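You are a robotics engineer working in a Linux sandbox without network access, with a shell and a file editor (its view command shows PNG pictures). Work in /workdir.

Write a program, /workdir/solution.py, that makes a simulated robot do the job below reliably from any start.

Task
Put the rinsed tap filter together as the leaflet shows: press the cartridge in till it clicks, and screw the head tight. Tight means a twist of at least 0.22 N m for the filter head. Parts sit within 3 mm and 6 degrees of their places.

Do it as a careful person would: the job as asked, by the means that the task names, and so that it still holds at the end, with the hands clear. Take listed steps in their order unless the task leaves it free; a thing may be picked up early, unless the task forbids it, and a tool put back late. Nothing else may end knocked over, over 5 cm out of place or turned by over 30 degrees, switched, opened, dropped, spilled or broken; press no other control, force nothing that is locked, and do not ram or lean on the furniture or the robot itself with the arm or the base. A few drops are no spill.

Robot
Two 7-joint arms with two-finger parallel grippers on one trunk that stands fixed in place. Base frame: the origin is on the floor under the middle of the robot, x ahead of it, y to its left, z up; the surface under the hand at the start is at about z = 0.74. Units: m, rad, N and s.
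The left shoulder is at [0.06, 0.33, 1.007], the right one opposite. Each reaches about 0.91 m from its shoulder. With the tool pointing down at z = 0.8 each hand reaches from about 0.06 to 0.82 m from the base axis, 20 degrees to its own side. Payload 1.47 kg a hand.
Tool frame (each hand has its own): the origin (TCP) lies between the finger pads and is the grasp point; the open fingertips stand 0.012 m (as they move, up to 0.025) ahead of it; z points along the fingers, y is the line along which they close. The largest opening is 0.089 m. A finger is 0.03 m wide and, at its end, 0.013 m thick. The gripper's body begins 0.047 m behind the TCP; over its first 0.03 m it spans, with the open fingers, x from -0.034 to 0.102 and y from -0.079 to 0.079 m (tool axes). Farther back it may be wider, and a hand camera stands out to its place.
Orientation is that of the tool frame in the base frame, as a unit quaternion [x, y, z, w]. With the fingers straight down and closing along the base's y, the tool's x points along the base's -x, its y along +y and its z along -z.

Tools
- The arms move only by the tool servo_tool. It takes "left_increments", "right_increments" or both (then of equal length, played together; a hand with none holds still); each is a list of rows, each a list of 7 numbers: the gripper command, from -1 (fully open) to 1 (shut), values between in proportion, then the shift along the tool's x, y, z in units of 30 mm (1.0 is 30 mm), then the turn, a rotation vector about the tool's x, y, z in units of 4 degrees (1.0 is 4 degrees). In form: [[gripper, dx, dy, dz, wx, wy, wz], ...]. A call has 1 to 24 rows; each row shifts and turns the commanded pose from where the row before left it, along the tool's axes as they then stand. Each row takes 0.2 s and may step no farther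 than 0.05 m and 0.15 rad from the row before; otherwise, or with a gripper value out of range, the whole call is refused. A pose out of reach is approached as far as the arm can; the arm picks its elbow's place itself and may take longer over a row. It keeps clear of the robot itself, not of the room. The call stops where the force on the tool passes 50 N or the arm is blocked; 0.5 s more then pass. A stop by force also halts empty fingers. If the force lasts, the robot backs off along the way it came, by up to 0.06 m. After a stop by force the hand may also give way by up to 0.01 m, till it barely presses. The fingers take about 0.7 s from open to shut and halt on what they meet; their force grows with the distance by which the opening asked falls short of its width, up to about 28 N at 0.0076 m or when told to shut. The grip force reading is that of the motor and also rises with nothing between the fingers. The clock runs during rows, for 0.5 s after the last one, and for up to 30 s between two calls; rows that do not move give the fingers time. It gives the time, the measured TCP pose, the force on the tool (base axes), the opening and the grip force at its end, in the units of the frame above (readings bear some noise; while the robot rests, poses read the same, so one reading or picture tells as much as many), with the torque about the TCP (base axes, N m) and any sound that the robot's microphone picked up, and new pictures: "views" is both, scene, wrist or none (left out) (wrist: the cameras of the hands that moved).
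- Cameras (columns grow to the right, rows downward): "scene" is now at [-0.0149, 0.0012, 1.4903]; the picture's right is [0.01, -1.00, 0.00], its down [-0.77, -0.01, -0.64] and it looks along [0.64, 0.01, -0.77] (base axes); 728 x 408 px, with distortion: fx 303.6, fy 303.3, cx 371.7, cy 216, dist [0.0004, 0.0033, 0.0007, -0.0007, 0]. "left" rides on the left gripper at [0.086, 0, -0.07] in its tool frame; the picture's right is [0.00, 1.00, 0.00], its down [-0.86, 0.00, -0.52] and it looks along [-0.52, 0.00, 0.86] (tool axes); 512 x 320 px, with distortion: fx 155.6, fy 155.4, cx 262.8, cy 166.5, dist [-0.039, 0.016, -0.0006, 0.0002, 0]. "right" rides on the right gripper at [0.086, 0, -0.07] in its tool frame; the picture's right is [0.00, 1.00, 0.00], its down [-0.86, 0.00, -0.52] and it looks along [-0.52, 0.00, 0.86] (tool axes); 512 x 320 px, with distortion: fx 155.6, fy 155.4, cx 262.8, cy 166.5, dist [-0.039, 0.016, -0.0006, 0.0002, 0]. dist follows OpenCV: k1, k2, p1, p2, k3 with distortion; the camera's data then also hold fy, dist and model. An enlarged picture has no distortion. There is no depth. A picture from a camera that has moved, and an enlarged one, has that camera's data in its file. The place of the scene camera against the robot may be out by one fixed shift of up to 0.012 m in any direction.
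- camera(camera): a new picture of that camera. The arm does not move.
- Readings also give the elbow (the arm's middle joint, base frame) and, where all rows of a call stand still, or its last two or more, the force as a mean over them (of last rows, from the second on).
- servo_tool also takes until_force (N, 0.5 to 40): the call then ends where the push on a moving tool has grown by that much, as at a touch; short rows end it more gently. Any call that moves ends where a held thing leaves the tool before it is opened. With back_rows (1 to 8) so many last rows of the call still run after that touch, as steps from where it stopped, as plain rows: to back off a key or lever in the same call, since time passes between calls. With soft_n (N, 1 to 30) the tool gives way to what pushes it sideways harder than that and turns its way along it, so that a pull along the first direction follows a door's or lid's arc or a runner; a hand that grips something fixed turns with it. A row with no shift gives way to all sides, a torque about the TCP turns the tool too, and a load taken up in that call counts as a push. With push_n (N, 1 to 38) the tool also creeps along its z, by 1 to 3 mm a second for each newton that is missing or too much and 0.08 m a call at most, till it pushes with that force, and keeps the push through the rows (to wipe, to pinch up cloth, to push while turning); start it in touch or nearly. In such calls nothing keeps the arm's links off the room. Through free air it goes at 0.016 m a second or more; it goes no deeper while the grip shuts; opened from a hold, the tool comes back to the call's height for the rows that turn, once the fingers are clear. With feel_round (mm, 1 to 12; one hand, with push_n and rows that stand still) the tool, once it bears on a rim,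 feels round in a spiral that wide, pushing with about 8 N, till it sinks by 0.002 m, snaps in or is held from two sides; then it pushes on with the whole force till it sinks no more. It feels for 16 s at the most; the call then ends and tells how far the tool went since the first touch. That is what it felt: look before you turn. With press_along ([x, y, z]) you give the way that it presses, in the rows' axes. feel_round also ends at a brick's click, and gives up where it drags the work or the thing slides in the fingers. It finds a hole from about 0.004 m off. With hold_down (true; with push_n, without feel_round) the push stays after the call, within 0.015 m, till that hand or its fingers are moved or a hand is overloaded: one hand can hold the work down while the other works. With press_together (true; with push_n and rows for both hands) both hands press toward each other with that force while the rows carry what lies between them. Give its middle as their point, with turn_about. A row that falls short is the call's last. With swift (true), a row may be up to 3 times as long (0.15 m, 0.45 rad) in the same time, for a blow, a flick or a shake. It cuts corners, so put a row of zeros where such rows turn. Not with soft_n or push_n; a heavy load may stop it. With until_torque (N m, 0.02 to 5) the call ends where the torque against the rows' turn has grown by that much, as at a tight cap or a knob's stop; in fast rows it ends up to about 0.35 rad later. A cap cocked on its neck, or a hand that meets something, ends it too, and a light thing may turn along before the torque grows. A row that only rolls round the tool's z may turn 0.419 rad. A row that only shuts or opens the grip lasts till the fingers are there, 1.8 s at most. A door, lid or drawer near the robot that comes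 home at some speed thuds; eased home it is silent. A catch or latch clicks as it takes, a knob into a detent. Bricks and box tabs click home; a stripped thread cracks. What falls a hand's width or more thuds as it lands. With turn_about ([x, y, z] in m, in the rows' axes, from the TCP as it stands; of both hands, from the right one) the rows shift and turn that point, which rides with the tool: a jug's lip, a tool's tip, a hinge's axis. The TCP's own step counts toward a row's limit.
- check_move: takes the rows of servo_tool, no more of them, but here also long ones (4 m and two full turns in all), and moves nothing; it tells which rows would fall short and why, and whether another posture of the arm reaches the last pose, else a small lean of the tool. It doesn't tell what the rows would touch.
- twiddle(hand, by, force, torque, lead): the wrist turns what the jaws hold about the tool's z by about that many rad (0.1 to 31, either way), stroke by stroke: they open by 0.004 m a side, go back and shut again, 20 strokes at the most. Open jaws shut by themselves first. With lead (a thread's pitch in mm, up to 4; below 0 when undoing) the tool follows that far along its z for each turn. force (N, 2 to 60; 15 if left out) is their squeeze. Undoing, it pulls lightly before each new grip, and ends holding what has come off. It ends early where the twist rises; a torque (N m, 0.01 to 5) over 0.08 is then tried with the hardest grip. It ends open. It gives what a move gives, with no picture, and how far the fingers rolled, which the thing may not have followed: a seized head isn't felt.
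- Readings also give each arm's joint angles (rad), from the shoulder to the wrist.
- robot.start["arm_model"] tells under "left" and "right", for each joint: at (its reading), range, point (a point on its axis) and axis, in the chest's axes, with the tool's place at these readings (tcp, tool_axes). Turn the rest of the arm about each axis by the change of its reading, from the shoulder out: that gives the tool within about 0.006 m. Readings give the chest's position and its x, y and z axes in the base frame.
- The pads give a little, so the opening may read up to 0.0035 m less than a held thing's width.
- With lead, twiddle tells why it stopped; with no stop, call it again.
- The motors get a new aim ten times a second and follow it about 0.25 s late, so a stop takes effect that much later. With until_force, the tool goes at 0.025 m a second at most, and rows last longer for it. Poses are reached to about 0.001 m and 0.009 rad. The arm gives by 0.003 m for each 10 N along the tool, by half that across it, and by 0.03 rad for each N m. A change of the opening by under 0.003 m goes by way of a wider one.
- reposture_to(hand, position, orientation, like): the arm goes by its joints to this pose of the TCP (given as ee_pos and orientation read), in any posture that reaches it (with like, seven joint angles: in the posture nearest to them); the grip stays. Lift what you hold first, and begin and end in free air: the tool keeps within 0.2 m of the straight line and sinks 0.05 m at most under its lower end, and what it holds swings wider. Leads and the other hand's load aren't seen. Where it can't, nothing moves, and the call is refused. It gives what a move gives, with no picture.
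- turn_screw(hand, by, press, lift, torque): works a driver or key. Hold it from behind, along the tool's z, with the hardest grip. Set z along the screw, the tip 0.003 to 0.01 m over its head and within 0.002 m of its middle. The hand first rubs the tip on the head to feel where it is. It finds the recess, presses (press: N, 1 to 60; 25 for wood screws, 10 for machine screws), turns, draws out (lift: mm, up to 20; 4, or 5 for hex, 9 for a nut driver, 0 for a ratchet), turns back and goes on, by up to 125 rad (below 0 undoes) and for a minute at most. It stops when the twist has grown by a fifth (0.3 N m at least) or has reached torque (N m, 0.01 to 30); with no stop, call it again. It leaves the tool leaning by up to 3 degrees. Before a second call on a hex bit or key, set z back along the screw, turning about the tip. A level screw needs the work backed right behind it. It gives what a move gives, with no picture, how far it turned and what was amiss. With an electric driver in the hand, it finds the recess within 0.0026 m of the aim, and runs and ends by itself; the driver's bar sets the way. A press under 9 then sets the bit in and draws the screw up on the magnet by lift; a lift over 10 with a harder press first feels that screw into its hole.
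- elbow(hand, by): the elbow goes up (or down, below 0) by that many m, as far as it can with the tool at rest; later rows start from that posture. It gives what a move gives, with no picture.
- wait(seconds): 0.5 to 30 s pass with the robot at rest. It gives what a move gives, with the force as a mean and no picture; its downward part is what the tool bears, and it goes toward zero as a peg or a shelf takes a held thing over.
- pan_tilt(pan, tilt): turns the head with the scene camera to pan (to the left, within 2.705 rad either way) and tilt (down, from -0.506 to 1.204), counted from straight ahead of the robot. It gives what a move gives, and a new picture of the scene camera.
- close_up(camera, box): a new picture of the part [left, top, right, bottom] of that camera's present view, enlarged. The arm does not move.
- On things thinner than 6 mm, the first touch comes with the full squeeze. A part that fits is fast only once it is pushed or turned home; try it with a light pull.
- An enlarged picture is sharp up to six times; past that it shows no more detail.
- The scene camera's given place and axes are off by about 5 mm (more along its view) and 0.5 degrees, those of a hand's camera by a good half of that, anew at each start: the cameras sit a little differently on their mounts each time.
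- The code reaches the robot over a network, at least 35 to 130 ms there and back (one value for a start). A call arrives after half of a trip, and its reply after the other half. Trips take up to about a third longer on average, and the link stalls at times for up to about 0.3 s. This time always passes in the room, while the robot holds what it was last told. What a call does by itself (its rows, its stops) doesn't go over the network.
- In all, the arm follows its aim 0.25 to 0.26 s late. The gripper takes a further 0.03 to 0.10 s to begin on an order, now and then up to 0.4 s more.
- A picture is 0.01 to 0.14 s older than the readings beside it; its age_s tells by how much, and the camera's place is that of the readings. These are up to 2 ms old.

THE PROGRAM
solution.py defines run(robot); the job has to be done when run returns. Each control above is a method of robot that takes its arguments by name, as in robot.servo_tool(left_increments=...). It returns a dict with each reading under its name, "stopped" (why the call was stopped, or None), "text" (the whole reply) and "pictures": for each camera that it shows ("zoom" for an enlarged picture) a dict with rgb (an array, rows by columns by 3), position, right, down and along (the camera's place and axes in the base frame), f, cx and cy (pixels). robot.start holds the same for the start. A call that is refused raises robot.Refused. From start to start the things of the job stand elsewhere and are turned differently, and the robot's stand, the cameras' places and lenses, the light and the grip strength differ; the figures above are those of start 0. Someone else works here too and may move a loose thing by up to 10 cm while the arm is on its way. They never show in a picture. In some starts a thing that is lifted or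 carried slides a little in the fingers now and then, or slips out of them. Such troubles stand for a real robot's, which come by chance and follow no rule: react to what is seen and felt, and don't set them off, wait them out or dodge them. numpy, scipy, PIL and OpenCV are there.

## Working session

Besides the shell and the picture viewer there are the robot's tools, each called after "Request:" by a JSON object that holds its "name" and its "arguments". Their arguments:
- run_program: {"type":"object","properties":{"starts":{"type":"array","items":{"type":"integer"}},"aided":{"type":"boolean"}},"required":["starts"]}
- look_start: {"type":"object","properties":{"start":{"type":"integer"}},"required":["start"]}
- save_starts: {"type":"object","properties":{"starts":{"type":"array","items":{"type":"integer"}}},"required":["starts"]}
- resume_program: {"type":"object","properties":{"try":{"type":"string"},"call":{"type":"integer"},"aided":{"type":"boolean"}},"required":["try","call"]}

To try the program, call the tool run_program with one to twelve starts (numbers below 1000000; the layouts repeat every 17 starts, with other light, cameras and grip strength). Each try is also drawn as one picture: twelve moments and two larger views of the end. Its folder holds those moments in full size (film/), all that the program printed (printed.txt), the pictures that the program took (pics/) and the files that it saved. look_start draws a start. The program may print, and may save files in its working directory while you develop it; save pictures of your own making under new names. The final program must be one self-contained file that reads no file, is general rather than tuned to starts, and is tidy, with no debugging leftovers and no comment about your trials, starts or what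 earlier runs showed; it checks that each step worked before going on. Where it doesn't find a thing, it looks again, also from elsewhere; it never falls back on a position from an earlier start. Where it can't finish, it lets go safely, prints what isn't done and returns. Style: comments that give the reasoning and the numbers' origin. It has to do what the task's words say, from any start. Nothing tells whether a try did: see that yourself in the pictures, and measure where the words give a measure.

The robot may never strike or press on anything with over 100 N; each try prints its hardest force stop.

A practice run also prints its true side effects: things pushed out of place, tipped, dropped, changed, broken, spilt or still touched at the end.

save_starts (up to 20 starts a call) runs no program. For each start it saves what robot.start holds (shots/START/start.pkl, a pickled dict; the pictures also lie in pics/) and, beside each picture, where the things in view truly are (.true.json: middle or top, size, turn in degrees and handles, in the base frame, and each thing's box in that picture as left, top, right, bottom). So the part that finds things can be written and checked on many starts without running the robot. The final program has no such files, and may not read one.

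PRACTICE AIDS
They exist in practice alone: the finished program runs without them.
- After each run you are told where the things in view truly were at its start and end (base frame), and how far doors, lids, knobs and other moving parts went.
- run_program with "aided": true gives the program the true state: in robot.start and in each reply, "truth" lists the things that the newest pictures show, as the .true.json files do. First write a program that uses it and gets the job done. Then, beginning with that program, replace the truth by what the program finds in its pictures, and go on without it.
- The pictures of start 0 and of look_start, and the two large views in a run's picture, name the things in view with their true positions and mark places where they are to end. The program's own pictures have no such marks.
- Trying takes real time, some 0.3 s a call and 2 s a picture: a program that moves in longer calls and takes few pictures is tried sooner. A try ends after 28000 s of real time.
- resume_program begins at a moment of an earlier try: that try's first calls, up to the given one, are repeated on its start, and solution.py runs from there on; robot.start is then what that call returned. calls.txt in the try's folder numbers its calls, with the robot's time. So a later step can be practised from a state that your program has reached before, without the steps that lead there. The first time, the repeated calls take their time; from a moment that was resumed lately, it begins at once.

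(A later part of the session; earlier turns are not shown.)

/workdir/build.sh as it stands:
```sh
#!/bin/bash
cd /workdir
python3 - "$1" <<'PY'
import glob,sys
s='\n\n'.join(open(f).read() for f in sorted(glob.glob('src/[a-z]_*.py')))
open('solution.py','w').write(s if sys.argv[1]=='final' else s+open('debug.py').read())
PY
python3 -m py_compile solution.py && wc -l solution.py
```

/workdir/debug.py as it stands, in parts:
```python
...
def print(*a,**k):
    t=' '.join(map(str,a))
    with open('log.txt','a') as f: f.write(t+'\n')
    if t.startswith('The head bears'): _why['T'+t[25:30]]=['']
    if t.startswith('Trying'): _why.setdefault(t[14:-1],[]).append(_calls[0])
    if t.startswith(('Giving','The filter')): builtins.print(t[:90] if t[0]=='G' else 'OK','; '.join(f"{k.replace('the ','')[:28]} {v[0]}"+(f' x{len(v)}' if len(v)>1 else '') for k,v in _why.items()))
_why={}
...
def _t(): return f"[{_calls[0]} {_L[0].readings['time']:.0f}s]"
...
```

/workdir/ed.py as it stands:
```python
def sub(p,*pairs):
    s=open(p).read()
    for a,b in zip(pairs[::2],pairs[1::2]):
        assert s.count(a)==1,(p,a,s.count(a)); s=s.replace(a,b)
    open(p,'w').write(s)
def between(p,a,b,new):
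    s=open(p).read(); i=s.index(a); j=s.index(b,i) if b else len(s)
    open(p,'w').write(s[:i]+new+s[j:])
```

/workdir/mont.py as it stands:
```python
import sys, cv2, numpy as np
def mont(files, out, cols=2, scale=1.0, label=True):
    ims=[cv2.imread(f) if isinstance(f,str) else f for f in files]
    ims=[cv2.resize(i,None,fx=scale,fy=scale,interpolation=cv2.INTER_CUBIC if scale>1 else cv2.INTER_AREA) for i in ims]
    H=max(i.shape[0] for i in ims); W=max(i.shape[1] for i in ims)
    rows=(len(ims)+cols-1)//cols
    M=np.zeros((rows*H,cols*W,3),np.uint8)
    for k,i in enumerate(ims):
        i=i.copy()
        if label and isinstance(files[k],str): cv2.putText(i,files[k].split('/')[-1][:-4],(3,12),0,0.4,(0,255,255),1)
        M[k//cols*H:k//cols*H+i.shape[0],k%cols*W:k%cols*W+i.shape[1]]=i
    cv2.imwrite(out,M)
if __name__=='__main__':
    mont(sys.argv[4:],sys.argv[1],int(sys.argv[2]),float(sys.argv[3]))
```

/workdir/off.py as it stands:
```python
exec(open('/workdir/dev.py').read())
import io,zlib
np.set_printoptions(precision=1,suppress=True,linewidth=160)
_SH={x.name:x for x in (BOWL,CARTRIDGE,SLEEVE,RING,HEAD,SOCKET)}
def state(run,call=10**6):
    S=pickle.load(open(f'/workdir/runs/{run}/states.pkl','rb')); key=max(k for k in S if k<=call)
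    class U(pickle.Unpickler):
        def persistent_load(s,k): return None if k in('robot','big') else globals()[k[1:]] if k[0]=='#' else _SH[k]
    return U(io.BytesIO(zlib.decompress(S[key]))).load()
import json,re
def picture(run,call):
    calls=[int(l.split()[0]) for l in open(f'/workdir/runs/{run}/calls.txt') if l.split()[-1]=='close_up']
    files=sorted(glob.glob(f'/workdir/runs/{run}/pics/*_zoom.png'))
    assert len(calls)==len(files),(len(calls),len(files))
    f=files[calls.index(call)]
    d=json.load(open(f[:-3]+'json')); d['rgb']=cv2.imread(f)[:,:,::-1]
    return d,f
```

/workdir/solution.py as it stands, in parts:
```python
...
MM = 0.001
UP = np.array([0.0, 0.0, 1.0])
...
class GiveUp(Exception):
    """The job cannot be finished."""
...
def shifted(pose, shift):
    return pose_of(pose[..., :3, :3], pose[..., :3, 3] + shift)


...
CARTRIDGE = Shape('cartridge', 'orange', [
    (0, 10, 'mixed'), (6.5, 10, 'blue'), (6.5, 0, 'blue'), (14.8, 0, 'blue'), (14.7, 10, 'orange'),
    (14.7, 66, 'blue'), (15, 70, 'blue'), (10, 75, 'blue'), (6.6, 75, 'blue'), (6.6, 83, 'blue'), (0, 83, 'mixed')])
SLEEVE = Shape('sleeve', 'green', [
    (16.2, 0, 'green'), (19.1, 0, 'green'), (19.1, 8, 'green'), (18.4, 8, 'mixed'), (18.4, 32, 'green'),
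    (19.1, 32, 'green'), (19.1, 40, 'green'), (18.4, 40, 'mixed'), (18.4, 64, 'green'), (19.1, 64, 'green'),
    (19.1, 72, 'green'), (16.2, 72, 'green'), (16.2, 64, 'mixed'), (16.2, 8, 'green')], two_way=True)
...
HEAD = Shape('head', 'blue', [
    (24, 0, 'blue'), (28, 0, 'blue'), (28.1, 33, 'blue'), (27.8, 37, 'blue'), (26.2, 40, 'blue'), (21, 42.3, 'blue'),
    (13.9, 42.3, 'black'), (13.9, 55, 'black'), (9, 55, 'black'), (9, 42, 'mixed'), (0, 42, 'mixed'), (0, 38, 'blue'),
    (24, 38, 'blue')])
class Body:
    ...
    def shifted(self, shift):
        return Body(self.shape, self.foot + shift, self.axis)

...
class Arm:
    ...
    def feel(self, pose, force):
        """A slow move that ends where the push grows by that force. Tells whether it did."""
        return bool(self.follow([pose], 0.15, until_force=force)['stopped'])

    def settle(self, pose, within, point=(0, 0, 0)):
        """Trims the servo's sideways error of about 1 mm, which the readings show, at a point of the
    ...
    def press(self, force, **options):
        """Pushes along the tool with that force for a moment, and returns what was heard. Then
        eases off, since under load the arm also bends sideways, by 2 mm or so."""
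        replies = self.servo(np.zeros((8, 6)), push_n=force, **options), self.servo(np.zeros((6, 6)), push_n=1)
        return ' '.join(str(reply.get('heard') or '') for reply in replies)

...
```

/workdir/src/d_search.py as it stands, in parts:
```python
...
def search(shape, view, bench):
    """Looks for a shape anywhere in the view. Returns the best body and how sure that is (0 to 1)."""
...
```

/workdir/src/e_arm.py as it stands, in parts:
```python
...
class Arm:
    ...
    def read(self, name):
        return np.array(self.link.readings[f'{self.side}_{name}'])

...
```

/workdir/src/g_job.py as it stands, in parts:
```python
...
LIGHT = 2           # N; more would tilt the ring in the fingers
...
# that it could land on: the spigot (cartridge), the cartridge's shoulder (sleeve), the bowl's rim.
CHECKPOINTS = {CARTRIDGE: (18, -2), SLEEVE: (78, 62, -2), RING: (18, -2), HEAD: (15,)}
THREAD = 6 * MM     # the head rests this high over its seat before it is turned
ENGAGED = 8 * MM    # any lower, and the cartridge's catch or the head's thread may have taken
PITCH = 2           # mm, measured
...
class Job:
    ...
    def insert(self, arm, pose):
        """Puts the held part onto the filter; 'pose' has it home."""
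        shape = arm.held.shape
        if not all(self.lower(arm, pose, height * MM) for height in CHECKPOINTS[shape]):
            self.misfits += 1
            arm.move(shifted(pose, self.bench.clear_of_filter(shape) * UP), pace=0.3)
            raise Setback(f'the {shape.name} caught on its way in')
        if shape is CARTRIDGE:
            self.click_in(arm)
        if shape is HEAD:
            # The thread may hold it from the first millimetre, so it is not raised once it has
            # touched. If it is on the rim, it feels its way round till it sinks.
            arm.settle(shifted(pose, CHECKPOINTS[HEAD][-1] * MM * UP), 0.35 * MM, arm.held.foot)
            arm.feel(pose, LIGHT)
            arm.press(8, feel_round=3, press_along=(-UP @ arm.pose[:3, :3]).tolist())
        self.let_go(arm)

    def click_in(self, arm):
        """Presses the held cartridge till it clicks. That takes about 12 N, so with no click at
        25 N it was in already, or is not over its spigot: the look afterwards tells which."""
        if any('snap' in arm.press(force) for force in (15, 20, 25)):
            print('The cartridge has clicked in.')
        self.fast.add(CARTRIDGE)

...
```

Request:
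{"name": "run_program", "arguments": {"starts": [1001,1002,1003,1004,1005,1006,1007,1008,1009,1010,1011,1012]}}

```text
start 1001: the program ran to its end; ended at 468 s after 220 calls; force stops 0; side effects: none; picture: runs/053_start1001/film.png
truly, at the start (base frame, m): mesh sleeve middle [0.384, -0.158, 0.759], turned -88.0 degrees; sealing ring middle [0.51, -0.23, 0.76], turned -90.0 degrees; filter cartridge middle [0.663, -0.024, 0.791], turned -60.0 degrees; filter head middle [0.558, 0.017, 0.778], turned -56.0 degrees; filter bowl middle [0.555, -0.11, 0.782], turned -90.0 degrees; steel plate middle [0.555, -0.11, 0.751], turned -90.0 degrees
truly, at the end (base frame, m): mesh sleeve middle [0.555, -0.111, 0.792], turned -130.0 degrees; sealing ring middle [0.555, -0.111, 0.802], turned -85.0 degrees; filter cartridge middle [0.555, -0.11, 0.798], turned -70.0 degrees; filter head middle [0.555, -0.11, 0.832], turned -82.0 degrees; filter bowl middle [0.555, -0.11, 0.782], turned -92.0 degrees
The cartridge has clicked in.
The head bears a twist of 0.40 N m.
The filter is together, with the cartridge pressed home and the head tight.

start 1002: the program ran to its end; ended at 601 s after 309 calls; force stops 0; side effects: none; picture: runs/053_start1002/film.png
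truly, at the start (base frame, m): mesh sleeve middle [0.571, 0.183, 0.759], turned 1.0 degrees; sealing ring middle [0.61, -0.18, 0.76], turned -90.0 degrees; filter cartridge middle [0.67, 0.007, 0.791], turned 81.0 degrees; filter head middle [0.806, -0.052, 0.768], turned 46.0 degrees; filter bowl middle [0.655, -0.06, 0.782], turned -90.0 degrees; steel plate middle [0.655, -0.06, 0.751], turned -90.0 degrees
truly, at the end (base frame, m): mesh sleeve middle [0.654, -0.06, 0.792], turned -176.0 degrees; sealing ring middle [0.654, -0.061, 0.802], turned -100.0 degrees; filter cartridge middle [0.654, -0.061, 0.798], turned 70.0 degrees; filter head middle [0.654, -0.06, 0.832], turned 31.0 degrees
The cartridge has clicked in.
Trying again: the sleeve slipped out of the fingers.
Trying again: the ring slipped out of the fingers.
The head bears a twist of 0.47 N m.
The filter is together, with the cartridge pressed home and the head tight.

start 1003: the program ran to its end; ended at 584 s after 316 calls; force stops 0; side effects: none; picture: runs/053_start1003/film.png
truly, at the start (base frame, m): mesh sleeve middle [0.702, -0.074, 0.759], turned -92.0 degrees; sealing ring middle [0.51, -0.18, 0.76], turned -90.0 degrees; filter cartridge middle [0.526, 0.173, 0.755], turned -1.0 degrees; filter head middle [0.642, -0.208, 0.778], turned 6.0 degrees; filter bowl middle [0.555, -0.06, 0.782], turned -90.0 degrees; steel plate middle [0.555, -0.06, 0.751], turned -90.0 degrees
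truly, at the end (base frame, m): mesh sleeve middle [0.555, -0.06, 0.792], turned -136.0 degrees; sealing ring middle [0.555, -0.06, 0.802], turned -98.0 degrees; filter cartridge middle [0.555, -0.06, 0.798], turned 55.0 degrees; filter head middle [0.555, -0.06, 0.832], turned 19.0 degrees
The cartridge has clicked in.
The head bears a twist of 0.56 N m.
The filter is together, with the cartridge pressed home and the head tight.

start 1004: the program ran to its end; ended at 631 s after 296 calls; force stops 0; side effects: none; picture: runs/053_start1004/film.png
truly, at the start (base frame, m): mesh sleeve middle [0.599, 0.181, 0.759], turned -179.0 degrees; sealing ring middle [0.61, -0.18, 0.76], turned -90.0 degrees; filter cartridge middle [0.519, -0.17, 0.781], turned 2.0 degrees; filter head middle [0.524, 0.041, 0.774], turned 141.0 degrees; filter bowl middle [0.655, -0.06, 0.782], turned -90.0 degrees; steel plate middle [0.655, -0.06, 0.751], turned -90.0 degrees
truly, at the end (base frame, m): mesh sleeve middle [0.655, -0.061, 0.792], turned -49.0 degrees; sealing ring middle [0.655, -0.059, 0.802], turned 25.0 degrees; filter cartridge middle [0.655, -0.061, 0.798], turned 8.0 degrees; filter head middle [0.655, -0.06, 0.832], turned 89.0 degrees
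The cartridge has clicked in.
Trying again: the sleeve slipped out of the fingers.
The head bears a twist of 0.53 N m.
The filter is together, with the cartridge pressed home and the head tight.

start 1005: the program ran to its end; ended at 543 s after 266 calls; force stops 0; side effects: none; picture: runs/053_start1005/film.png
truly, at the start (base frame, m): mesh sleeve middle [0.567, 0.072, 0.786], turned 73.0 degrees; sealing ring middle [0.56, -0.13, 0.76], turned -90.0 degrees; filter cartridge middle [0.76, -0.051, 0.755], turned -91.0 degrees; filter head middle [0.469, -0.011, 0.773], turned 66.0 degrees; filter bowl middle [0.605, -0.01, 0.782], turned -90.0 degrees; steel plate middle [0.605, -0.01, 0.751], turned -90.0 degrees
truly, at the end (base frame, m): mesh sleeve middle [0.606, -0.01, 0.792], turned 60.0 degrees; sealing ring middle [0.605, -0.011, 0.802], turned -49.0 degrees; filter cartridge middle [0.606, -0.01, 0.798], turned 95.0 degrees; filter head middle [0.605, -0.01, 0.832], turned 29.0 degrees
The cartridge has clicked in.
Trying again: the ring slipped out of the fingers.
The head bears a twist of 0.44 N m.
The filter is together, with the cartridge pressed home and the head tight.

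start 1006: the program ran to its end; ended at 437 s after 211 calls; force stops 0; side effects: none; picture: runs/053_start1006/film.png
truly, at the start (base frame, m): mesh sleeve middle [0.462, 0.182, 0.786], turned 161.0 degrees; sealing ring middle [0.51, -0.08, 0.76], turned -90.0 degrees; filter cartridge middle [0.661, 0.01, 0.791], turned 138.0 degrees; filter head middle [0.416, -0.039, 0.768], turned -60.0 degrees; filter bowl middle [0.555, 0.04, 0.782], turned -90.0 degrees; steel plate middle [0.555, 0.04, 0.751], turned -90.0 degrees
truly, at the end (base frame, m): mesh sleeve middle [0.555, 0.04, 0.792], turned 148.0 degrees; sealing ring middle [0.555, 0.039, 0.802], turned -73.0 degrees; filter cartridge middle [0.555, 0.04, 0.798], turned 134.0 degrees; filter head middle [0.554, 0.04, 0.832], turned -67.0 degrees
The cartridge has clicked in.
The head bears a twist of 0.46 N m.
The filter is together, with the cartridge pressed home and the head tight.

start 1007: the program ran to its end; ended at 426 s after 206 calls; force stops 0; side effects: none; picture: runs/053_start1007/film.png
truly, at the start (base frame, m): mesh sleeve middle [0.364, 0.027, 0.776], turned 29.0 degrees; sealing ring middle [0.46, -0.18, 0.76], turned -90.0 degrees; filter cartridge middle [0.578, -0.255, 0.781], turned 66.0 degrees; filter head middle [0.366, -0.205, 0.773], turned -61.0 degrees; filter bowl middle [0.505, -0.06, 0.782], turned -90.0 degrees; steel plate middle [0.505, -0.06, 0.751], turned -90.0 degrees
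truly, at the end (base frame, m): mesh sleeve middle [0.505, -0.06, 0.792], turned 28.0 degrees; sealing ring middle [0.506, -0.061, 0.802], turned -70.0 degrees; filter cartridge middle [0.505, -0.06, 0.798], turned 92.0 degrees; filter head middle [0.505, -0.06, 0.832], turned -51.0 degrees
The cartridge has clicked in.
The head bears a twist of 0.44 N m.
The filter is together, with the cartridge pressed home and the head tight.

start 1008: the program ran to its end; ended at 757 s after 390 calls; force stops 0; side effects: none; picture: runs/053_start1008/film.png
truly, at the start (base frame, m): mesh sleeve middle [0.642, 0.224, 0.759], turned 177.0 degrees; sealing ring middle [0.51, -0.13, 0.76], turned -90.0 degrees; filter cartridge middle [0.511, -0.246, 0.755], turned -2.0 degrees; filter head middle [0.689, -0.186, 0.773], turned 32.0 degrees; filter bowl middle [0.555, -0.01, 0.782], turned -90.0 degrees; steel plate middle [0.555, -0.01, 0.751], turned -90.0 degrees
truly, at the end (base frame, m): mesh sleeve middle [0.555, -0.01, 0.792], turned 113.0 degrees; sealing ring middle [0.555, -0.01, 0.802], turned -73.0 degrees; filter cartridge middle [0.555, -0.01, 0.798], turned -162.0 degrees; filter head middle [0.555, -0.01, 0.832], turned -143.0 degrees
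The cartridge has clicked in.
Trying again: the sleeve slipped out of the fingers.
Trying again: the sleeve slipped out of the fingers.
Trying again: the ring slipped out of the fingers.
The head bears a twist of 0.44 N m.
The filter is together, with the cartridge pressed home and the head tight.

start 1009: the program ran to its end; ended at 582 s after 275 calls; force stops 0; side effects: none; picture: runs/053_start1009/film.png
truly, at the start (base frame, m): mesh sleeve middle [0.44, -0.1, 0.759], turned 95.0 degrees; sealing ring middle [0.56, -0.13, 0.76], turned -90.0 degrees; filter cartridge middle [0.605, 0.138, 0.791], turned 91.0 degrees; filter head middle [0.753, 0.083, 0.768], turned 169.0 degrees; filter bowl middle [0.605, -0.01, 0.782], turned -90.0 degrees; steel plate middle [0.605, -0.01, 0.751], turned -90.0 degrees
truly, at the end (base frame, m): mesh sleeve middle [0.606, -0.009, 0.792], turned -158.0 degrees; sealing ring middle [0.606, -0.01, 0.802], turned -158.0 degrees; filter cartridge middle [0.606, -0.01, 0.798], turned 84.0 degrees; filter head middle [0.606, -0.01, 0.832], turned 105.0 degrees
The cartridge has clicked in.
Trying again: the sleeve slipped out of the fingers.
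The head bears a twist of 0.32 N m.
The filter is together, with the cartridge pressed home and the head tight.

start 1010: the program ran to its end; ended at 429 s after 221 calls; force stops 0; side effects: none; picture: runs/053_start1010/film.png
truly, at the start (base frame, m): mesh sleeve middle [0.42, -0.106, 0.776], turned -42.0 degrees; sealing ring middle [0.51, -0.18, 0.76], turned -90.0 degrees; filter cartridge middle [0.651, -0.057, 0.791], turned 34.0 degrees; filter head middle [0.488, 0.044, 0.778], turned 68.0 degrees; filter bowl middle [0.555, -0.06, 0.782], turned -90.0 degrees; steel plate middle [0.555, -0.06, 0.751], turned -90.0 degrees
truly, at the end (base frame, m): mesh sleeve middle [0.555, -0.059, 0.792], turned -42.0 degrees; sealing ring middle [0.556, -0.06, 0.802], turned -77.0 degrees; filter cartridge middle [0.555, -0.06, 0.798], turned 29.0 degrees; filter head middle [0.555, -0.06, 0.832], turned 42.0 degrees
The cartridge has clicked in.
The head bears a twist of 0.33 N m.
The filter is together, with the cartridge pressed home and the head tight.

start 1011: the program ran to its end; ended at 445 s after 219 calls; force stops 0; side effects: none; picture: runs/053_start1011/film.png
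truly, at the start (base frame, m): mesh sleeve middle [0.703, 0.104, 0.786], turned 164.0 degrees; sealing ring middle [0.56, -0.03, 0.76], turned -90.0 degrees; filter cartridge middle [0.553, -0.119, 0.781], turned 12.0 degrees; filter head middle [0.69, 0.033, 0.778], turned 86.0 degrees; filter bowl middle [0.605, 0.09, 0.782], turned -90.0 degrees; steel plate middle [0.605, 0.09, 0.751], turned -90.0 degrees
truly, at the end (base frame, m): mesh sleeve middle [0.605, 0.089, 0.792], turned -164.0 degrees; sealing ring middle [0.604, 0.09, 0.802], turned -21.0 degrees; filter cartridge middle [0.605, 0.09, 0.798], turned 8.0 degrees; filter head middle [0.605, 0.09, 0.832], turned 92.0 degrees
The cartridge has clicked in.
The head bears a twist of 0.37 N m.
The filter is together, with the cartridge pressed home and the head tight.

start 1012: the program ran to its end; ended at 486 s after 245 calls; force stops 0; side effects: none; picture: runs/053_start1012/film.png
truly, at the start (base frame, m): mesh sleeve middle [0.717, 0.062, 0.759], turned -85.0 degrees; sealing ring middle [0.51, -0.18, 0.76], turned -90.0 degrees; filter cartridge middle [0.619, -0.092, 0.791], turned 13.0 degrees; filter head middle [0.468, -0.079, 0.778], turned -158.0 degrees; filter bowl middle [0.555, -0.06, 0.782], turned -90.0 degrees; steel plate middle [0.555, -0.06, 0.751], turned -90.0 degrees
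truly, at the end (base frame, m): mesh sleeve middle [0.555, -0.06, 0.792], turned -99.0 degrees; sealing ring middle [0.554, -0.06, 0.802], turned -168.0 degrees; filter cartridge middle [0.555, -0.06, 0.798], turned 39.0 degrees; filter head middle [0.555, -0.06, 0.832], turned 64.0 degrees
The cartridge has clicked in.
The head bears a twist of 0.35 N m.
The filter is together, with the cartridge pressed home and the head tight.
```

View /workdir/runs/053_start1008/film.png

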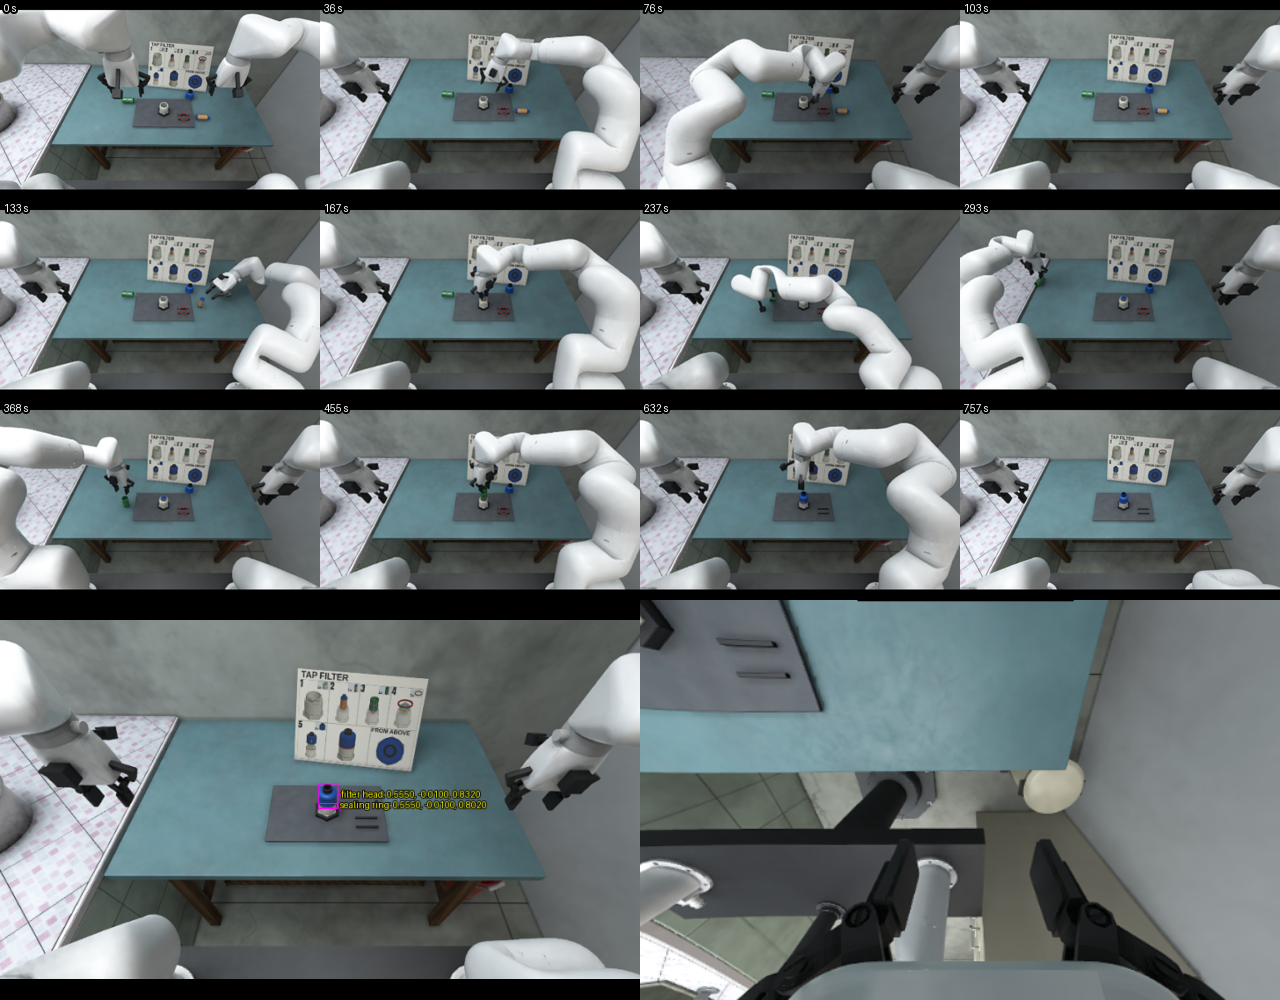

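Request:
{"name": "run_program", "arguments": {"starts": [1013,1014,1015,1016,1017]}}

```text
start 1013: the program ran to its end; ended at 476 s after 239 calls; force stops 0; side effects: none; picture: runs/054_start1013/film.png
truly, at the start (base frame, m): mesh sleeve middle [0.717, -0.044, 0.759], turned -88.0 degrees; sealing ring middle [0.51, -0.03, 0.76], turned -90.0 degrees; filter cartridge middle [0.429, -0.029, 0.781], turned 73.0 degrees; filter head middle [0.45, 0.195, 0.778], turned -83.0 degrees; filter bowl middle [0.555, 0.09, 0.782], turned -90.0 degrees; steel plate middle [0.555, 0.09, 0.751], turned -90.0 degrees
truly, at the end (base frame, m): mesh sleeve middle [0.556, 0.091, 0.792], turned 137.0 degrees; sealing ring middle [0.555, 0.09, 0.802], turned -54.0 degrees; filter cartridge middle [0.555, 0.09, 0.798], turned 89.0 degrees; filter head middle [0.555, 0.09, 0.832], turned -102.0 degrees
The cartridge has clicked in.
The head bears a twist of 0.38 N m.
The filter is together, with the cartridge pressed home and the head tight.

start 1014: the program ran to its end; ended at 418 s after 197 calls; force stops 0; side effects: none; picture: runs/054_start1014/film.png
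truly, at the start (base frame, m): mesh sleeve middle [0.699, -0.095, 0.786], turned -136.0 degrees; sealing ring middle [0.56, -0.18, 0.76], turned -90.0 degrees; filter cartridge middle [0.516, -0.009, 0.791], turned -127.0 degrees; filter head middle [0.631, 0.04, 0.778], turned 125.0 degrees; filter bowl middle [0.605, -0.06, 0.782], turned -90.0 degrees; steel plate middle [0.605, -0.06, 0.751], turned -90.0 degrees
truly, at the end (base frame, m): mesh sleeve middle [0.605, -0.06, 0.792], turned -138.0 degrees; sealing ring middle [0.604, -0.06, 0.802], turned -81.0 degrees; filter cartridge middle [0.605, -0.06, 0.798], turned -145.0 degrees; filter head middle [0.605, -0.06, 0.832], turned 136.0 degrees
The cartridge has clicked in.
The head bears a twist of 0.51 N m.
The filter is together, with the cartridge pressed home and the head tight.

start 1015: the program ran to its end; ended at 550 s after 275 calls; force stops 0; side effects: none; picture: runs/054_start1015/film.png
truly, at the start (base frame, m): mesh sleeve middle [0.447, 0.092, 0.759], turned -93.0 degrees; sealing ring middle [0.56, -0.08, 0.76], turned -90.0 degrees; filter cartridge middle [0.711, 0.049, 0.791], turned -140.0 degrees; filter head middle [0.574, 0.202, 0.778], turned 81.0 degrees; filter bowl middle [0.605, 0.04, 0.782], turned -90.0 degrees; steel plate middle [0.605, 0.04, 0.751], turned -90.0 degrees
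truly, at the end (base frame, m): mesh sleeve middle [0.604, 0.039, 0.792], turned 34.0 degrees; sealing ring middle [0.606, 0.039, 0.802], turned 20.0 degrees; filter cartridge middle [0.605, 0.04, 0.798], turned -148.0 degrees; filter head middle [0.605, 0.04, 0.832], turned 51.0 degrees
Trying again: the cartridge slipped out of the fingers.
The cartridge has clicked in.
The head bears a twist of 0.46 N m.
The filter is together, with the cartridge pressed home and the head tight.

start 1016: the program ran to its end; ended at 404 s after 188 calls; force stops 0; side effects: none; picture: runs/054_start1016/film.png
truly, at the start (base frame, m): mesh sleeve middle [0.495, 0.23, 0.759], turned 178.0 degrees; sealing ring middle [0.51, -0.13, 0.76], turned -90.0 degrees; filter cartridge middle [0.642, -0.043, 0.791], turned -84.0 degrees; filter head middle [0.448, 0.039, 0.778], turned 31.0 degrees; filter bowl middle [0.555, -0.01, 0.782], turned -90.0 degrees; steel plate middle [0.555, -0.01, 0.751], turned -90.0 degrees
truly, at the end (base frame, m): mesh sleeve middle [0.495, 0.23, 0.759], turned 178.0 degrees; sealing ring middle [0.51, -0.13, 0.76], turned -90.0 degrees; filter cartridge middle [0.619, -0.12, 0.802], turned -85.0 degrees; filter head middle [0.448, 0.039, 0.778], turned 31.0 degrees
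Trying again: the cartridge caught on its way in.
Trying again: the cartridge is not where it was.
Giving up: the cartridge is nowhere to be seen. Not fitted: cartridge, sleeve, ring, head.

start 1017: the program ran to its end; ended at 543 s after 278 calls; force stops 0; side effects: none; picture: runs/054_start1017/film.png
truly, at the start (base frame, m): mesh sleeve middle [0.689, 0.096, 0.786], turned -115.0 degrees; sealing ring middle [0.56, -0.13, 0.76], turned -90.0 degrees; filter cartridge middle [0.733, -0.02, 0.781], turned 160.0 degrees; filter head middle [0.675, -0.178, 0.778], turned -77.0 degrees; filter bowl middle [0.605, -0.01, 0.782], turned -90.0 degrees; steel plate middle [0.605, -0.01, 0.751], turned -90.0 degrees
truly, at the end (base frame, m): mesh sleeve middle [0.605, -0.009, 0.792], turned -151.0 degrees; sealing ring middle [0.605, -0.009, 0.802], turned -60.0 degrees; filter cartridge middle [0.605, -0.01, 0.798], turned 172.0 degrees; filter head middle [0.605, -0.01, 0.832], turned -74.0 degrees
The cartridge has clicked in.
Trying again: the sleeve caught on its way in.
The head bears a twist of 0.49 N m.
The filter is together, with the cartridge pressed home and the head tight.
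```

View /workdir/runs/054_start1016/film.png

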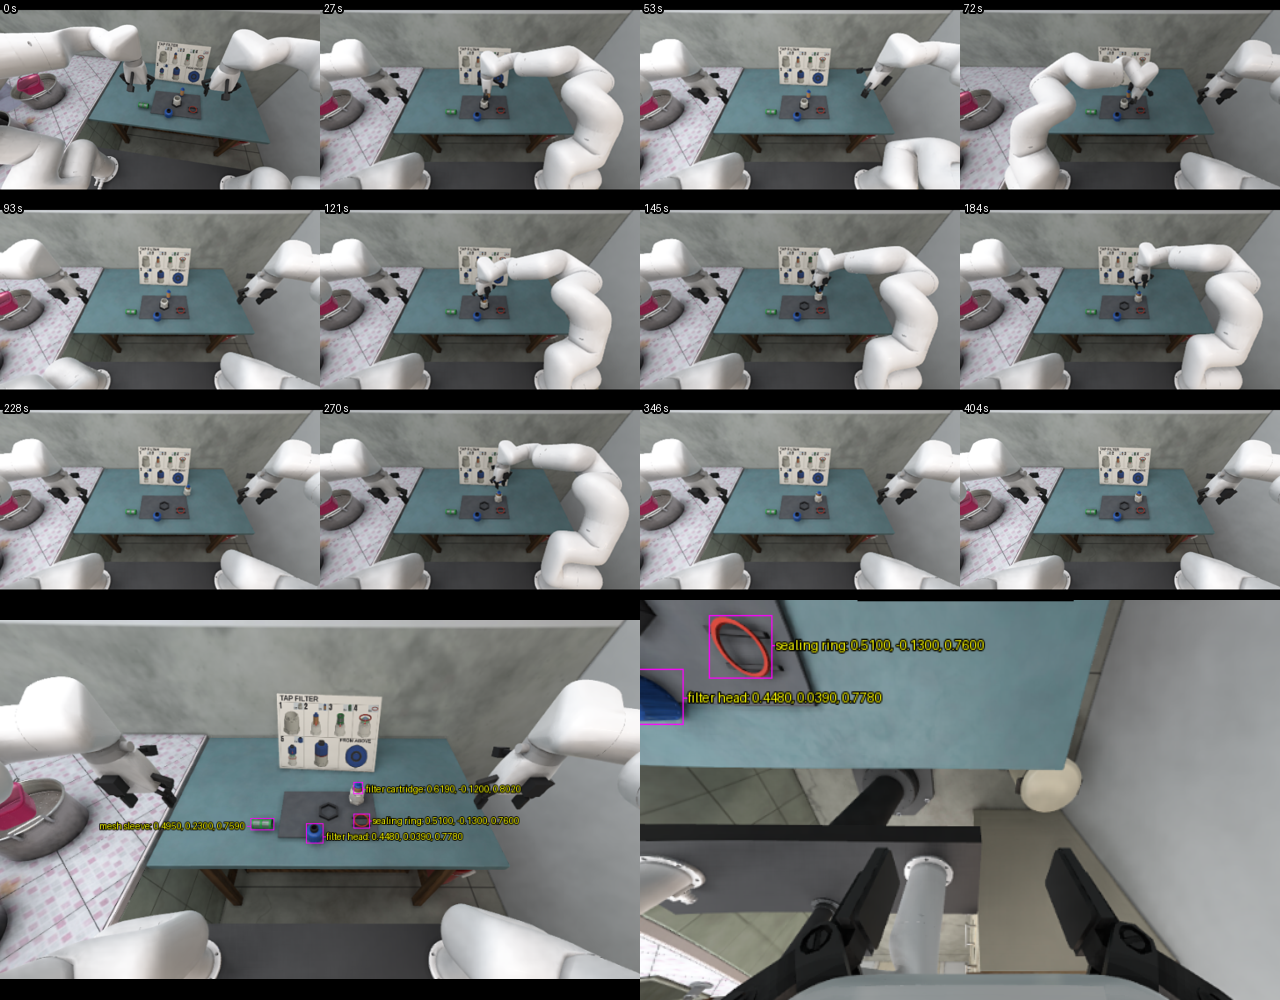

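```bash
cd /workdir; awk '$NF=="close_up"{printf "%s(%ds) ",$1,$2}' runs/054_start1016/calls.txt; echo; ls runs/054_start1016/pics/*.png | xargs -n1 basename | tr '\n' ' '
```

```text
4(8s) 5(10s) 8(28s) 11(32s) 14(37s) 17(41s) 20(46s) 27(68s) 30(72s) 33(77s) 36(82s) 39(87s) 42(95s) 46(103s) 54(114s) 81(140s) 87(153s) 88(157s) 89(163s) 93(175s) 97(182s) 105(193s) 111(209s) 112(216s) 113(221s) 117(234s) 121(239s) 125(246s) 133(260s) 139(274s) 140(279s) 141(284s) 145(295s) 149(314s) 155(330s) 156(334s) 157(339s) 161(352s) 165(358s) 169(367s) 173(373s) 179(386s) 183(395s) 187(399s) 
000_left.png 000_right.png 000_scene.png 004_scene.png 005_zoom.png 006_zoom.png 010_zoom.png 014_zoom.png 017_zoom.png 021_zoom.png 025_zoom.png 035_zoom.png 039_zoom.png 043_zoom.png 046_zoom.png 050_zoom.png 054_zoom.png 059_zoom.png 069_zoom.png 099_zoom.png 107_zoom.png 108_zoom.png 109_zoom.png 115_zoom.png 119_zoom.png 128_zoom.png 135_zoom.png 136_zoom.png 138_zoom.png 143_zoom.png 147_zoom.png 152_zoom.png 161_zoom.png 168_zoom.png 169_zoom.png 170_zoom.png 175_zoom.png 180_zoom.png 187_zoom.png 188_zoom.png 189_zoom.png 194_zoom.png 198_zoom.png 203_zoom.png 207_zoom.png 214_zoom.png 218_zoom.png 222_zoom.png 
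```

```bash
cd /workdir; R=runs/054_start1016; python3 mont.py pics/f1016.png 3 0.9 $R/pics/069_zoom.png $R/pics/099_zoom.png $R/pics/107_zoom.png; sed -n '53,82p' $R/calls.txt | awk '{printf "%s:%s ",$1,$2}'; echo; cat > t15.py <<'E'
exec(open('off.py').read())
for c in (54,81):
    p,f=picture('054_start1016',c); print(c,f[-12:],np.array(p['position'])*1000)
E
python3 t15.py; grep -h -A12 "DELIVER fit" runs/05[2]_*/log.txt | grep -B3 "press 15" | grep -E "feel True|press 15" | cut -c1-110 | sed -n '1,14p'
```

```text
53:114.0 54:114.1 55:115.1 56:115.9 57:116.7 58:117.5 59:118.3 60:121.1 61:121.9 62:122.7 63:123.5 64:124.3 65:125.2 66:126.5 67:127.3 68:128.4 69:129.2 70:130.5 71:131.3 72:132.1 73:132.9 74:133.7 75:134.5 76:135.8 77:136.7 78:138.5 79:139.8 80:140.8 81:140.9 82:145.1 
54 069_zoom.png [633.4  26.9 983.9]
81 099_zoom.png [627.3  40.4 983.4]
[69 124s]   feel True z845.9 miss[ 0.5 -0.   6.7] rot[ 0.   0.  -0.1] F[ 0.5 -1.9 -1.1]
[71 128s]   press 15 snap  z841.3 [ 1.4 -1.5  2.1]
[63 132s]   feel True z849.5 miss[0.3 0.2 8.8] rot[0.1 0.1 0. ] F[ 0.  0. -1.]
[65 136s]   press 15 snap  z843.2 [0.  2.6 2. ]
[64 124s]   feel True z847.4 miss[ 0.2 -0.5  7.9] rot[ 0.3  0.1 -0.1] F[ 0.9 -0.5 -0.6]
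[66 128s]   press 15 snap  z841.8 [1.  1.8 2.7]
[82 154s]   feel True z847.3 miss[-0.2  0.4  7.6] rot[0.1 0.  0.4] F[-0.6  0.2 -1.7]
[84 158s]   press 15 snap  z842.0 [ 1.9 -0.7  2.4]
[63 125s]   feel True z847.8 miss[-0.3 -0.3  8.3] rot[-0.  -0.1  0. ] F[ 0.4  0.  -1. ]
[65 129s]   press 15 snap  z842.1 [1.3 0.2 2.4]
[84 167s]   feel True z848.3 miss[-0.   0.3  8.6] rot[-0.   0.1 -0. ] F[ 1.1  0.  -0.1]
[86 171s]   press 15 snap  z841.6 [0.9 1.3 2.3]
[63 125s]   feel True z846.5 miss[0.1 0.2 7.6] rot[-0.2  0.2 -0. ] F[ 0.9 -0.4 -0.9]
[65 129s]   press 15 snap  z841.2 [0.6 0.1 1.8]
```

View /workdir/pics/f1016.png

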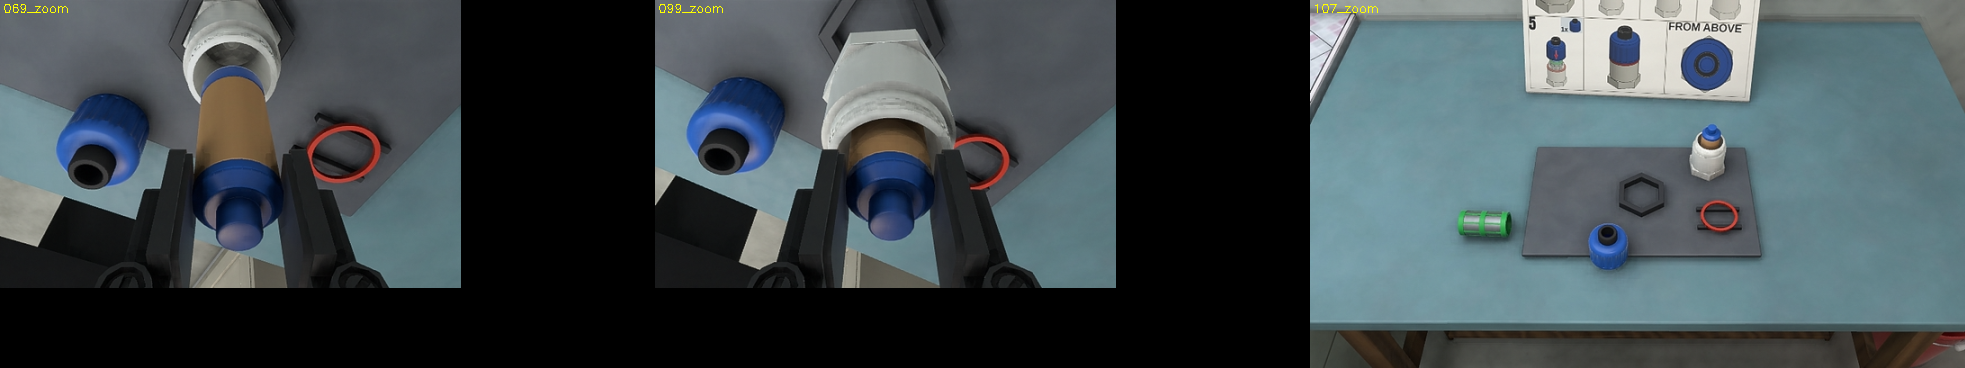

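```bash
cd /workdir; python3 - <<'E'
import glob,re,collections
import numpy as np
H=collections.defaultdict(list)
for f in sorted(glob.glob('runs/0[345]*/log.txt')):
    L=open(f).read().split('\n'); part=None; fit=False
    for i,l in enumerate(L):
        m=re.search(r' took (\w+)',l)
        if m: part=m[1]
        if 'DELIVER' in l: fit='DELIVER fit' in l
        if 'INSPECT' in l or 'GRASP' in l: fit=False
        if fit and 'feel True' in l and part in('cartridge','head'):
            z=float(re.search(r'miss\[(.*?)\]',l)[1].split()[2])
            nxt='press' in L[i+1]
            H[part,nxt].append((round(z-(2 if part=='cartridge' else 0),1),f[5:-8]))
for k,v in sorted(H.items()):
    z=np.array([a for a,_ in v]); print(k,len(z),np.percentile(z,[0,5,50,95,100]).round(1), sorted(v) if len(v)<16 else sorted(v)[-3:])
E
grep -h "INSPECT.*cartridge" runs/0[345]*/log.txt | grep -o "rise [-0-9.]*" | awk '{print $2}' | sort -n | sed -n '1p;$p'; grep -h "INSPECT.*head" runs/0[345]*/log.txt | grep -o "rise [-0-9.]*" | awk '$2>2{print $2}' | sort -n | sed -n '1p;$p'
```

```text
('cartridge', False) 95 [3.5 4.9 5.7 6.9 8.2] [(7.2, '047_start250'), (7.4, '033_start105'), (8.2, '033_start105')]
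('head', False) 81 [ 3.2  3.5  7.5 14.1 18.2] [(15.7, '033_start113'), (17.2, '033_start110'), (18.2, '033_start113')]
('head', True) 51 [ 5.1  5.6  6.1 10.  10.3] [(10.0, '052_start271'), (10.2, '047_start259'), (10.3, '052_start273')]
-0.4
4.4
4.9
6.2
```

```bash
cd /workdir; python3 - <<'E'
from ed import *
sub('src/g_job.py',
"CHECKPOINTS = {CARTRIDGE: (18, -2), SLEEVE","CHECKPOINTS = {CARTRIDGE: (18,), SLEEVE",
"ENGAGED = 8 * MM    # any lower, and the cartridge's catch or the head's thread may have taken",
"ENGAGED = 8 * MM    # any lower, a part is past all edges, and the catch (4.5 mm) or the thread may hold it",
"""        if shape is CARTRIDGE:
            self.click_in(arm)
        if shape is HEAD:
            # The thread may hold it from the first millimetre, so it is not raised once it has
            # touched. If it is on the rim, it feels its way round till it sinks.
            arm.settle(shifted(pose, CHECKPOINTS[HEAD][-1] * MM * UP), 0.35 * MM, arm.held.foot)
            arm.feel(pose, LIGHT)
            arm.press(8, feel_round=3, press_along=(-UP @ arm.pose[:3, :3]).tolist())
""",
"""        if shape in (CARTRIDGE, HEAD):
            # The catch and the thread hold from the first touch, which the hand's height does not tell
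            # from a landing on an edge. Raising the part now could bring the loose bowl along.
            arm.settle(shifted(pose, CHECKPOINTS[shape][-1] * MM * UP), 0.35 * MM, arm.held.foot)
            arm.feel(pose, LIGHT)
        if shape is CARTRIDGE:
            self.click_in(arm)
        if shape is HEAD:       # if it is on the rim, it feels its way round till it sinks
            arm.press(8, feel_round=3, press_along=(-UP @ arm.pose[:3, :3]).tolist())
""")
E
cat > offcart.py <<'E'

# ======== harness: the cartridge's first insertion is aimed wrongly (too low a seat / off its spigot); stop after it
_n=[0]; _ins=Job.insert
def _bad(self,arm,pose):
    if arm.held.shape is CARTRIDGE and not _n[0]:
        _n[0]=1; k=int(abs(arm.mount_error).sum()*1e7)%2
        off=np.array([0,0,-0.006]) if k else np.array([0.0025,0.002,0])
        print(_t(),'BAD',off*1000); _why['bad%d'%k]=['']
        pose=shifted(pose,off)
    return _ins(self,arm,pose)
Job.insert=_bad
_adv=Job.advance
def _a(self,shape):
    if shape is SLEEVE: raise GiveUp('test over')
    return _adv(self,shape)
Job.advance=_a
E
./build.sh; cat offcart.py >> solution.py
```

```text
1723 solution.py
```

Request:
{"name": "run_program", "arguments": {"starts": [1016,276,278,280,283], "aided": true}}

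```text
start 1016: the program ran to its end; ended at 143 s after 71 calls; force stops 0; side effects: none; picture: runs/055_start1016/film.png
truly, at the start (base frame, m): mesh sleeve middle [0.495, 0.23, 0.759], turned 178.0 degrees; sealing ring middle [0.51, -0.13, 0.76], turned -90.0 degrees; filter cartridge middle [0.642, -0.043, 0.791], turned -84.0 degrees; filter head middle [0.448, 0.039, 0.778], turned 31.0 degrees; filter bowl middle [0.555, -0.01, 0.782], turned -90.0 degrees; steel plate middle [0.555, -0.01, 0.751], turned -90.0 degrees
truly, at the end (base frame, m): mesh sleeve middle [0.495, 0.23, 0.759], turned 178.0 degrees; sealing ring middle [0.51, -0.13, 0.76], turned -90.0 degrees; filter cartridge middle [0.555, -0.01, 0.798], turned -83.0 degrees; filter head middle [0.448, 0.039, 0.778], turned 31.0 degrees
Giving up: test over. Not fitted: sleeve, ring, head. bad1

start 276: the program ran to its end; ended at 639 s after 389 calls; force stops 0; side effects: none; picture: runs/055_start276/film.png
truly, at the start (base frame, m): mesh sleeve middle [0.364, 0.027, 0.776], turned 28.0 degrees; sealing ring middle [0.46, -0.18, 0.76], turned -90.0 degrees; filter cartridge middle [0.578, -0.255, 0.781], turned 66.0 degrees; filter head middle [0.366, -0.205, 0.773], turned -61.0 degrees; filter bowl middle [0.505, -0.06, 0.782], turned -90.0 degrees; steel plate middle [0.505, -0.06, 0.751], turned -90.0 degrees
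truly, at the end (base frame, m): mesh sleeve middle [0.364, 0.027, 0.776], turned 28.0 degrees; sealing ring middle [0.46, -0.18, 0.76], turned -90.0 degrees; filter cartridge middle [0.505, -0.056, 0.799], turned 104.0 degrees; filter head middle [0.366, -0.205, 0.773], turned -60.0 degrees
Giving up: the cartridge would not go on. Not fitted: cartridge, sleeve, ring, head. bad0

start 278: the program ran to its end; ended at 146 s after 77 calls; force stops 0; side effects: none; picture: runs/055_start278/film.png
truly, at the start (base frame, m): mesh sleeve middle [0.44, -0.1, 0.759], turned 95.0 degrees; sealing ring middle [0.56, -0.13, 0.76], turned -90.0 degrees; filter cartridge middle [0.605, 0.138, 0.791], turned 91.0 degrees; filter head middle [0.753, 0.083, 0.768], turned 169.0 degrees; filter bowl middle [0.605, -0.01, 0.782], turned -90.0 degrees; steel plate middle [0.605, -0.01, 0.751], turned -90.0 degrees
truly, at the end (base frame, m): mesh sleeve middle [0.44, -0.1, 0.759], turned 95.0 degrees; sealing ring middle [0.56, -0.13, 0.76], turned -90.0 degrees; filter cartridge middle [0.607, -0.009, 0.798], turned 70.0 degrees; filter head middle [0.753, 0.083, 0.768], turned 169.0 degrees
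Giving up: test over. Not fitted: sleeve, ring, head. bad0

start 280: the program ran to its end; ended at 149 s after 73 calls; force stops 0; side effects: none; picture: runs/055_start280/film.png
truly, at the start (base frame, m): mesh sleeve middle [0.703, 0.104, 0.786], turned 164.0 degrees; sealing ring middle [0.56, -0.03, 0.76], turned -90.0 degrees; filter cartridge middle [0.553, -0.119, 0.781], turned 12.0 degrees; filter head middle [0.69, 0.033, 0.778], turned 86.0 degrees; filter bowl middle [0.605, 0.09, 0.782], turned -90.0 degrees; steel plate middle [0.605, 0.09, 0.751], turned -90.0 degrees
truly, at the end (base frame, m): mesh sleeve middle [0.703, 0.104, 0.786], turned 164.0 degrees; sealing ring middle [0.56, -0.03, 0.76], turned -90.0 degrees; filter cartridge middle [0.607, 0.091, 0.798], turned 34.0 degrees; filter head middle [0.69, 0.033, 0.778], turned 86.0 degrees
Giving up: test over. Not fitted: sleeve, ring, head. bad0

start 283: the program ran to its end; ended at 146 s after 76 calls; force stops 0; side effects: none; picture: runs/055_start283/film.png
truly, at the start (base frame, m): mesh sleeve middle [0.699, -0.095, 0.786], turned -136.0 degrees; sealing ring middle [0.56, -0.18, 0.76], turned -90.0 degrees; filter cartridge middle [0.516, -0.009, 0.791], turned -127.0 degrees; filter head middle [0.631, 0.04, 0.778], turned 125.0 degrees; filter bowl middle [0.605, -0.06, 0.782], turned -90.0 degrees; steel plate middle [0.605, -0.06, 0.751], turned -90.0 degrees
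truly, at the end (base frame, m): mesh sleeve middle [0.699, -0.095, 0.786], turned -136.0 degrees; sealing ring middle [0.56, -0.18, 0.76], turned -90.0 degrees; filter cartridge middle [0.605, -0.06, 0.798], turned -137.0 degrees; filter head middle [0.631, 0.04, 0.778], turned 125.0 degrees
Giving up: test over. Not fitted: sleeve, ring, head. bad1
```

```bash
cd /workdir; for s in 278 280; do echo == $s; sed -n '/BAD/,$p' runs/055_start$s/log.txt | grep -E "feel|press|INSP|heard|click" | cut -c1-150; done; echo == 276; sed -n '/BAD/,$p' runs/055_start276/log.txt | grep -E "press|INSP|heard|click|took" | cut -c1-150 | head -12
```

```text
== 278
[60 120s]   feel False z859.7 miss[ 0.9 -0.2  0.4] rot[-0.2 -0.2  0.2] F[ 0.1 -1.  -0.6]
[66 126s]   feel True z848.3 miss[-1.5 -0.7  7. ] rot[-0.3  0.2  0.3] F[ 0.  -1.7 -0.8]
[67 128s]    !! servo_tool heard: snap
[68 130s]   press 15 snap  z841.9 [-0.4 -2.8  0.7]
The cartridge has clicked in.
[76 140s] INSPECT left [0.88, 0.87, 0.9, 0.89] rise 0.9 square True cartridge mid[607.  -10.4 797.7] tilt2.3  ERR[-0.  -1.4 -0.3] truetilt 2 top off [
== 280
[59 122s]   feel False z858.5 miss[-0.1 -0.4 -0.3] rot[-0.  -0.2  0. ] F[ 0.3  0.6 -1.1]
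[61 124s]   feel True z848.0 miss[0.5 0.3 7.2] rot[ 0.1 -0.2  0. ] F[-1.1  0.7  0. ]
[62 127s]    !! servo_tool heard: snap
[63 128s]   press 15 snap  z841.8 [1.4 1.4 0.1]
The cartridge has clicked in.
[71 141s] INSPECT right [0.87, 0.86, 0.88, 0.87] rise 0.9 square True cartridge mid[607.   91.7 797.3] tilt4.3  ERR[ 0.   0.7 -0.7] truetilt 4 top off
== 276
[69 125s]   press 15   z846.1 [0.8 0.2 0.3]
[70 128s]    !! servo_tool heard: snap
[71 129s]   press 20 snap  z844.0 [2.3 1.  0.4]
The cartridge has clicked in.
[79 140s] INSPECT right [0.84, 0.85, 0.82, 0.82] rise 1.8 square False cartridge mid[506.6 -58.  800.1] tilt4.8  ERR[-0.4  1.   1.1] truetilt 4 top of
[89 153s] took cartridge 29.7 28.4
[91 157s]   press 15   z844.5 [ 2.2 -0.4  0.1]
[93 161s]   press 20   z844.3 [ 0.8 -0.3  0.2]
[95 165s]   press 25   z844.3 [1.7 0.8 0.2]
[103 175s] INSPECT right [0.85, 0.84, 0.84, 0.83] rise 1.1 square False cartridge mid[506.1 -57.5 799.4] tilt5.0  ERR[-0.9  0.5  0.4] truetilt 5 top o
[109 185s] took cartridge 29.6 28.2
[111 189s]   press 15   z844.4 [1.4 0.9 0.1]
```

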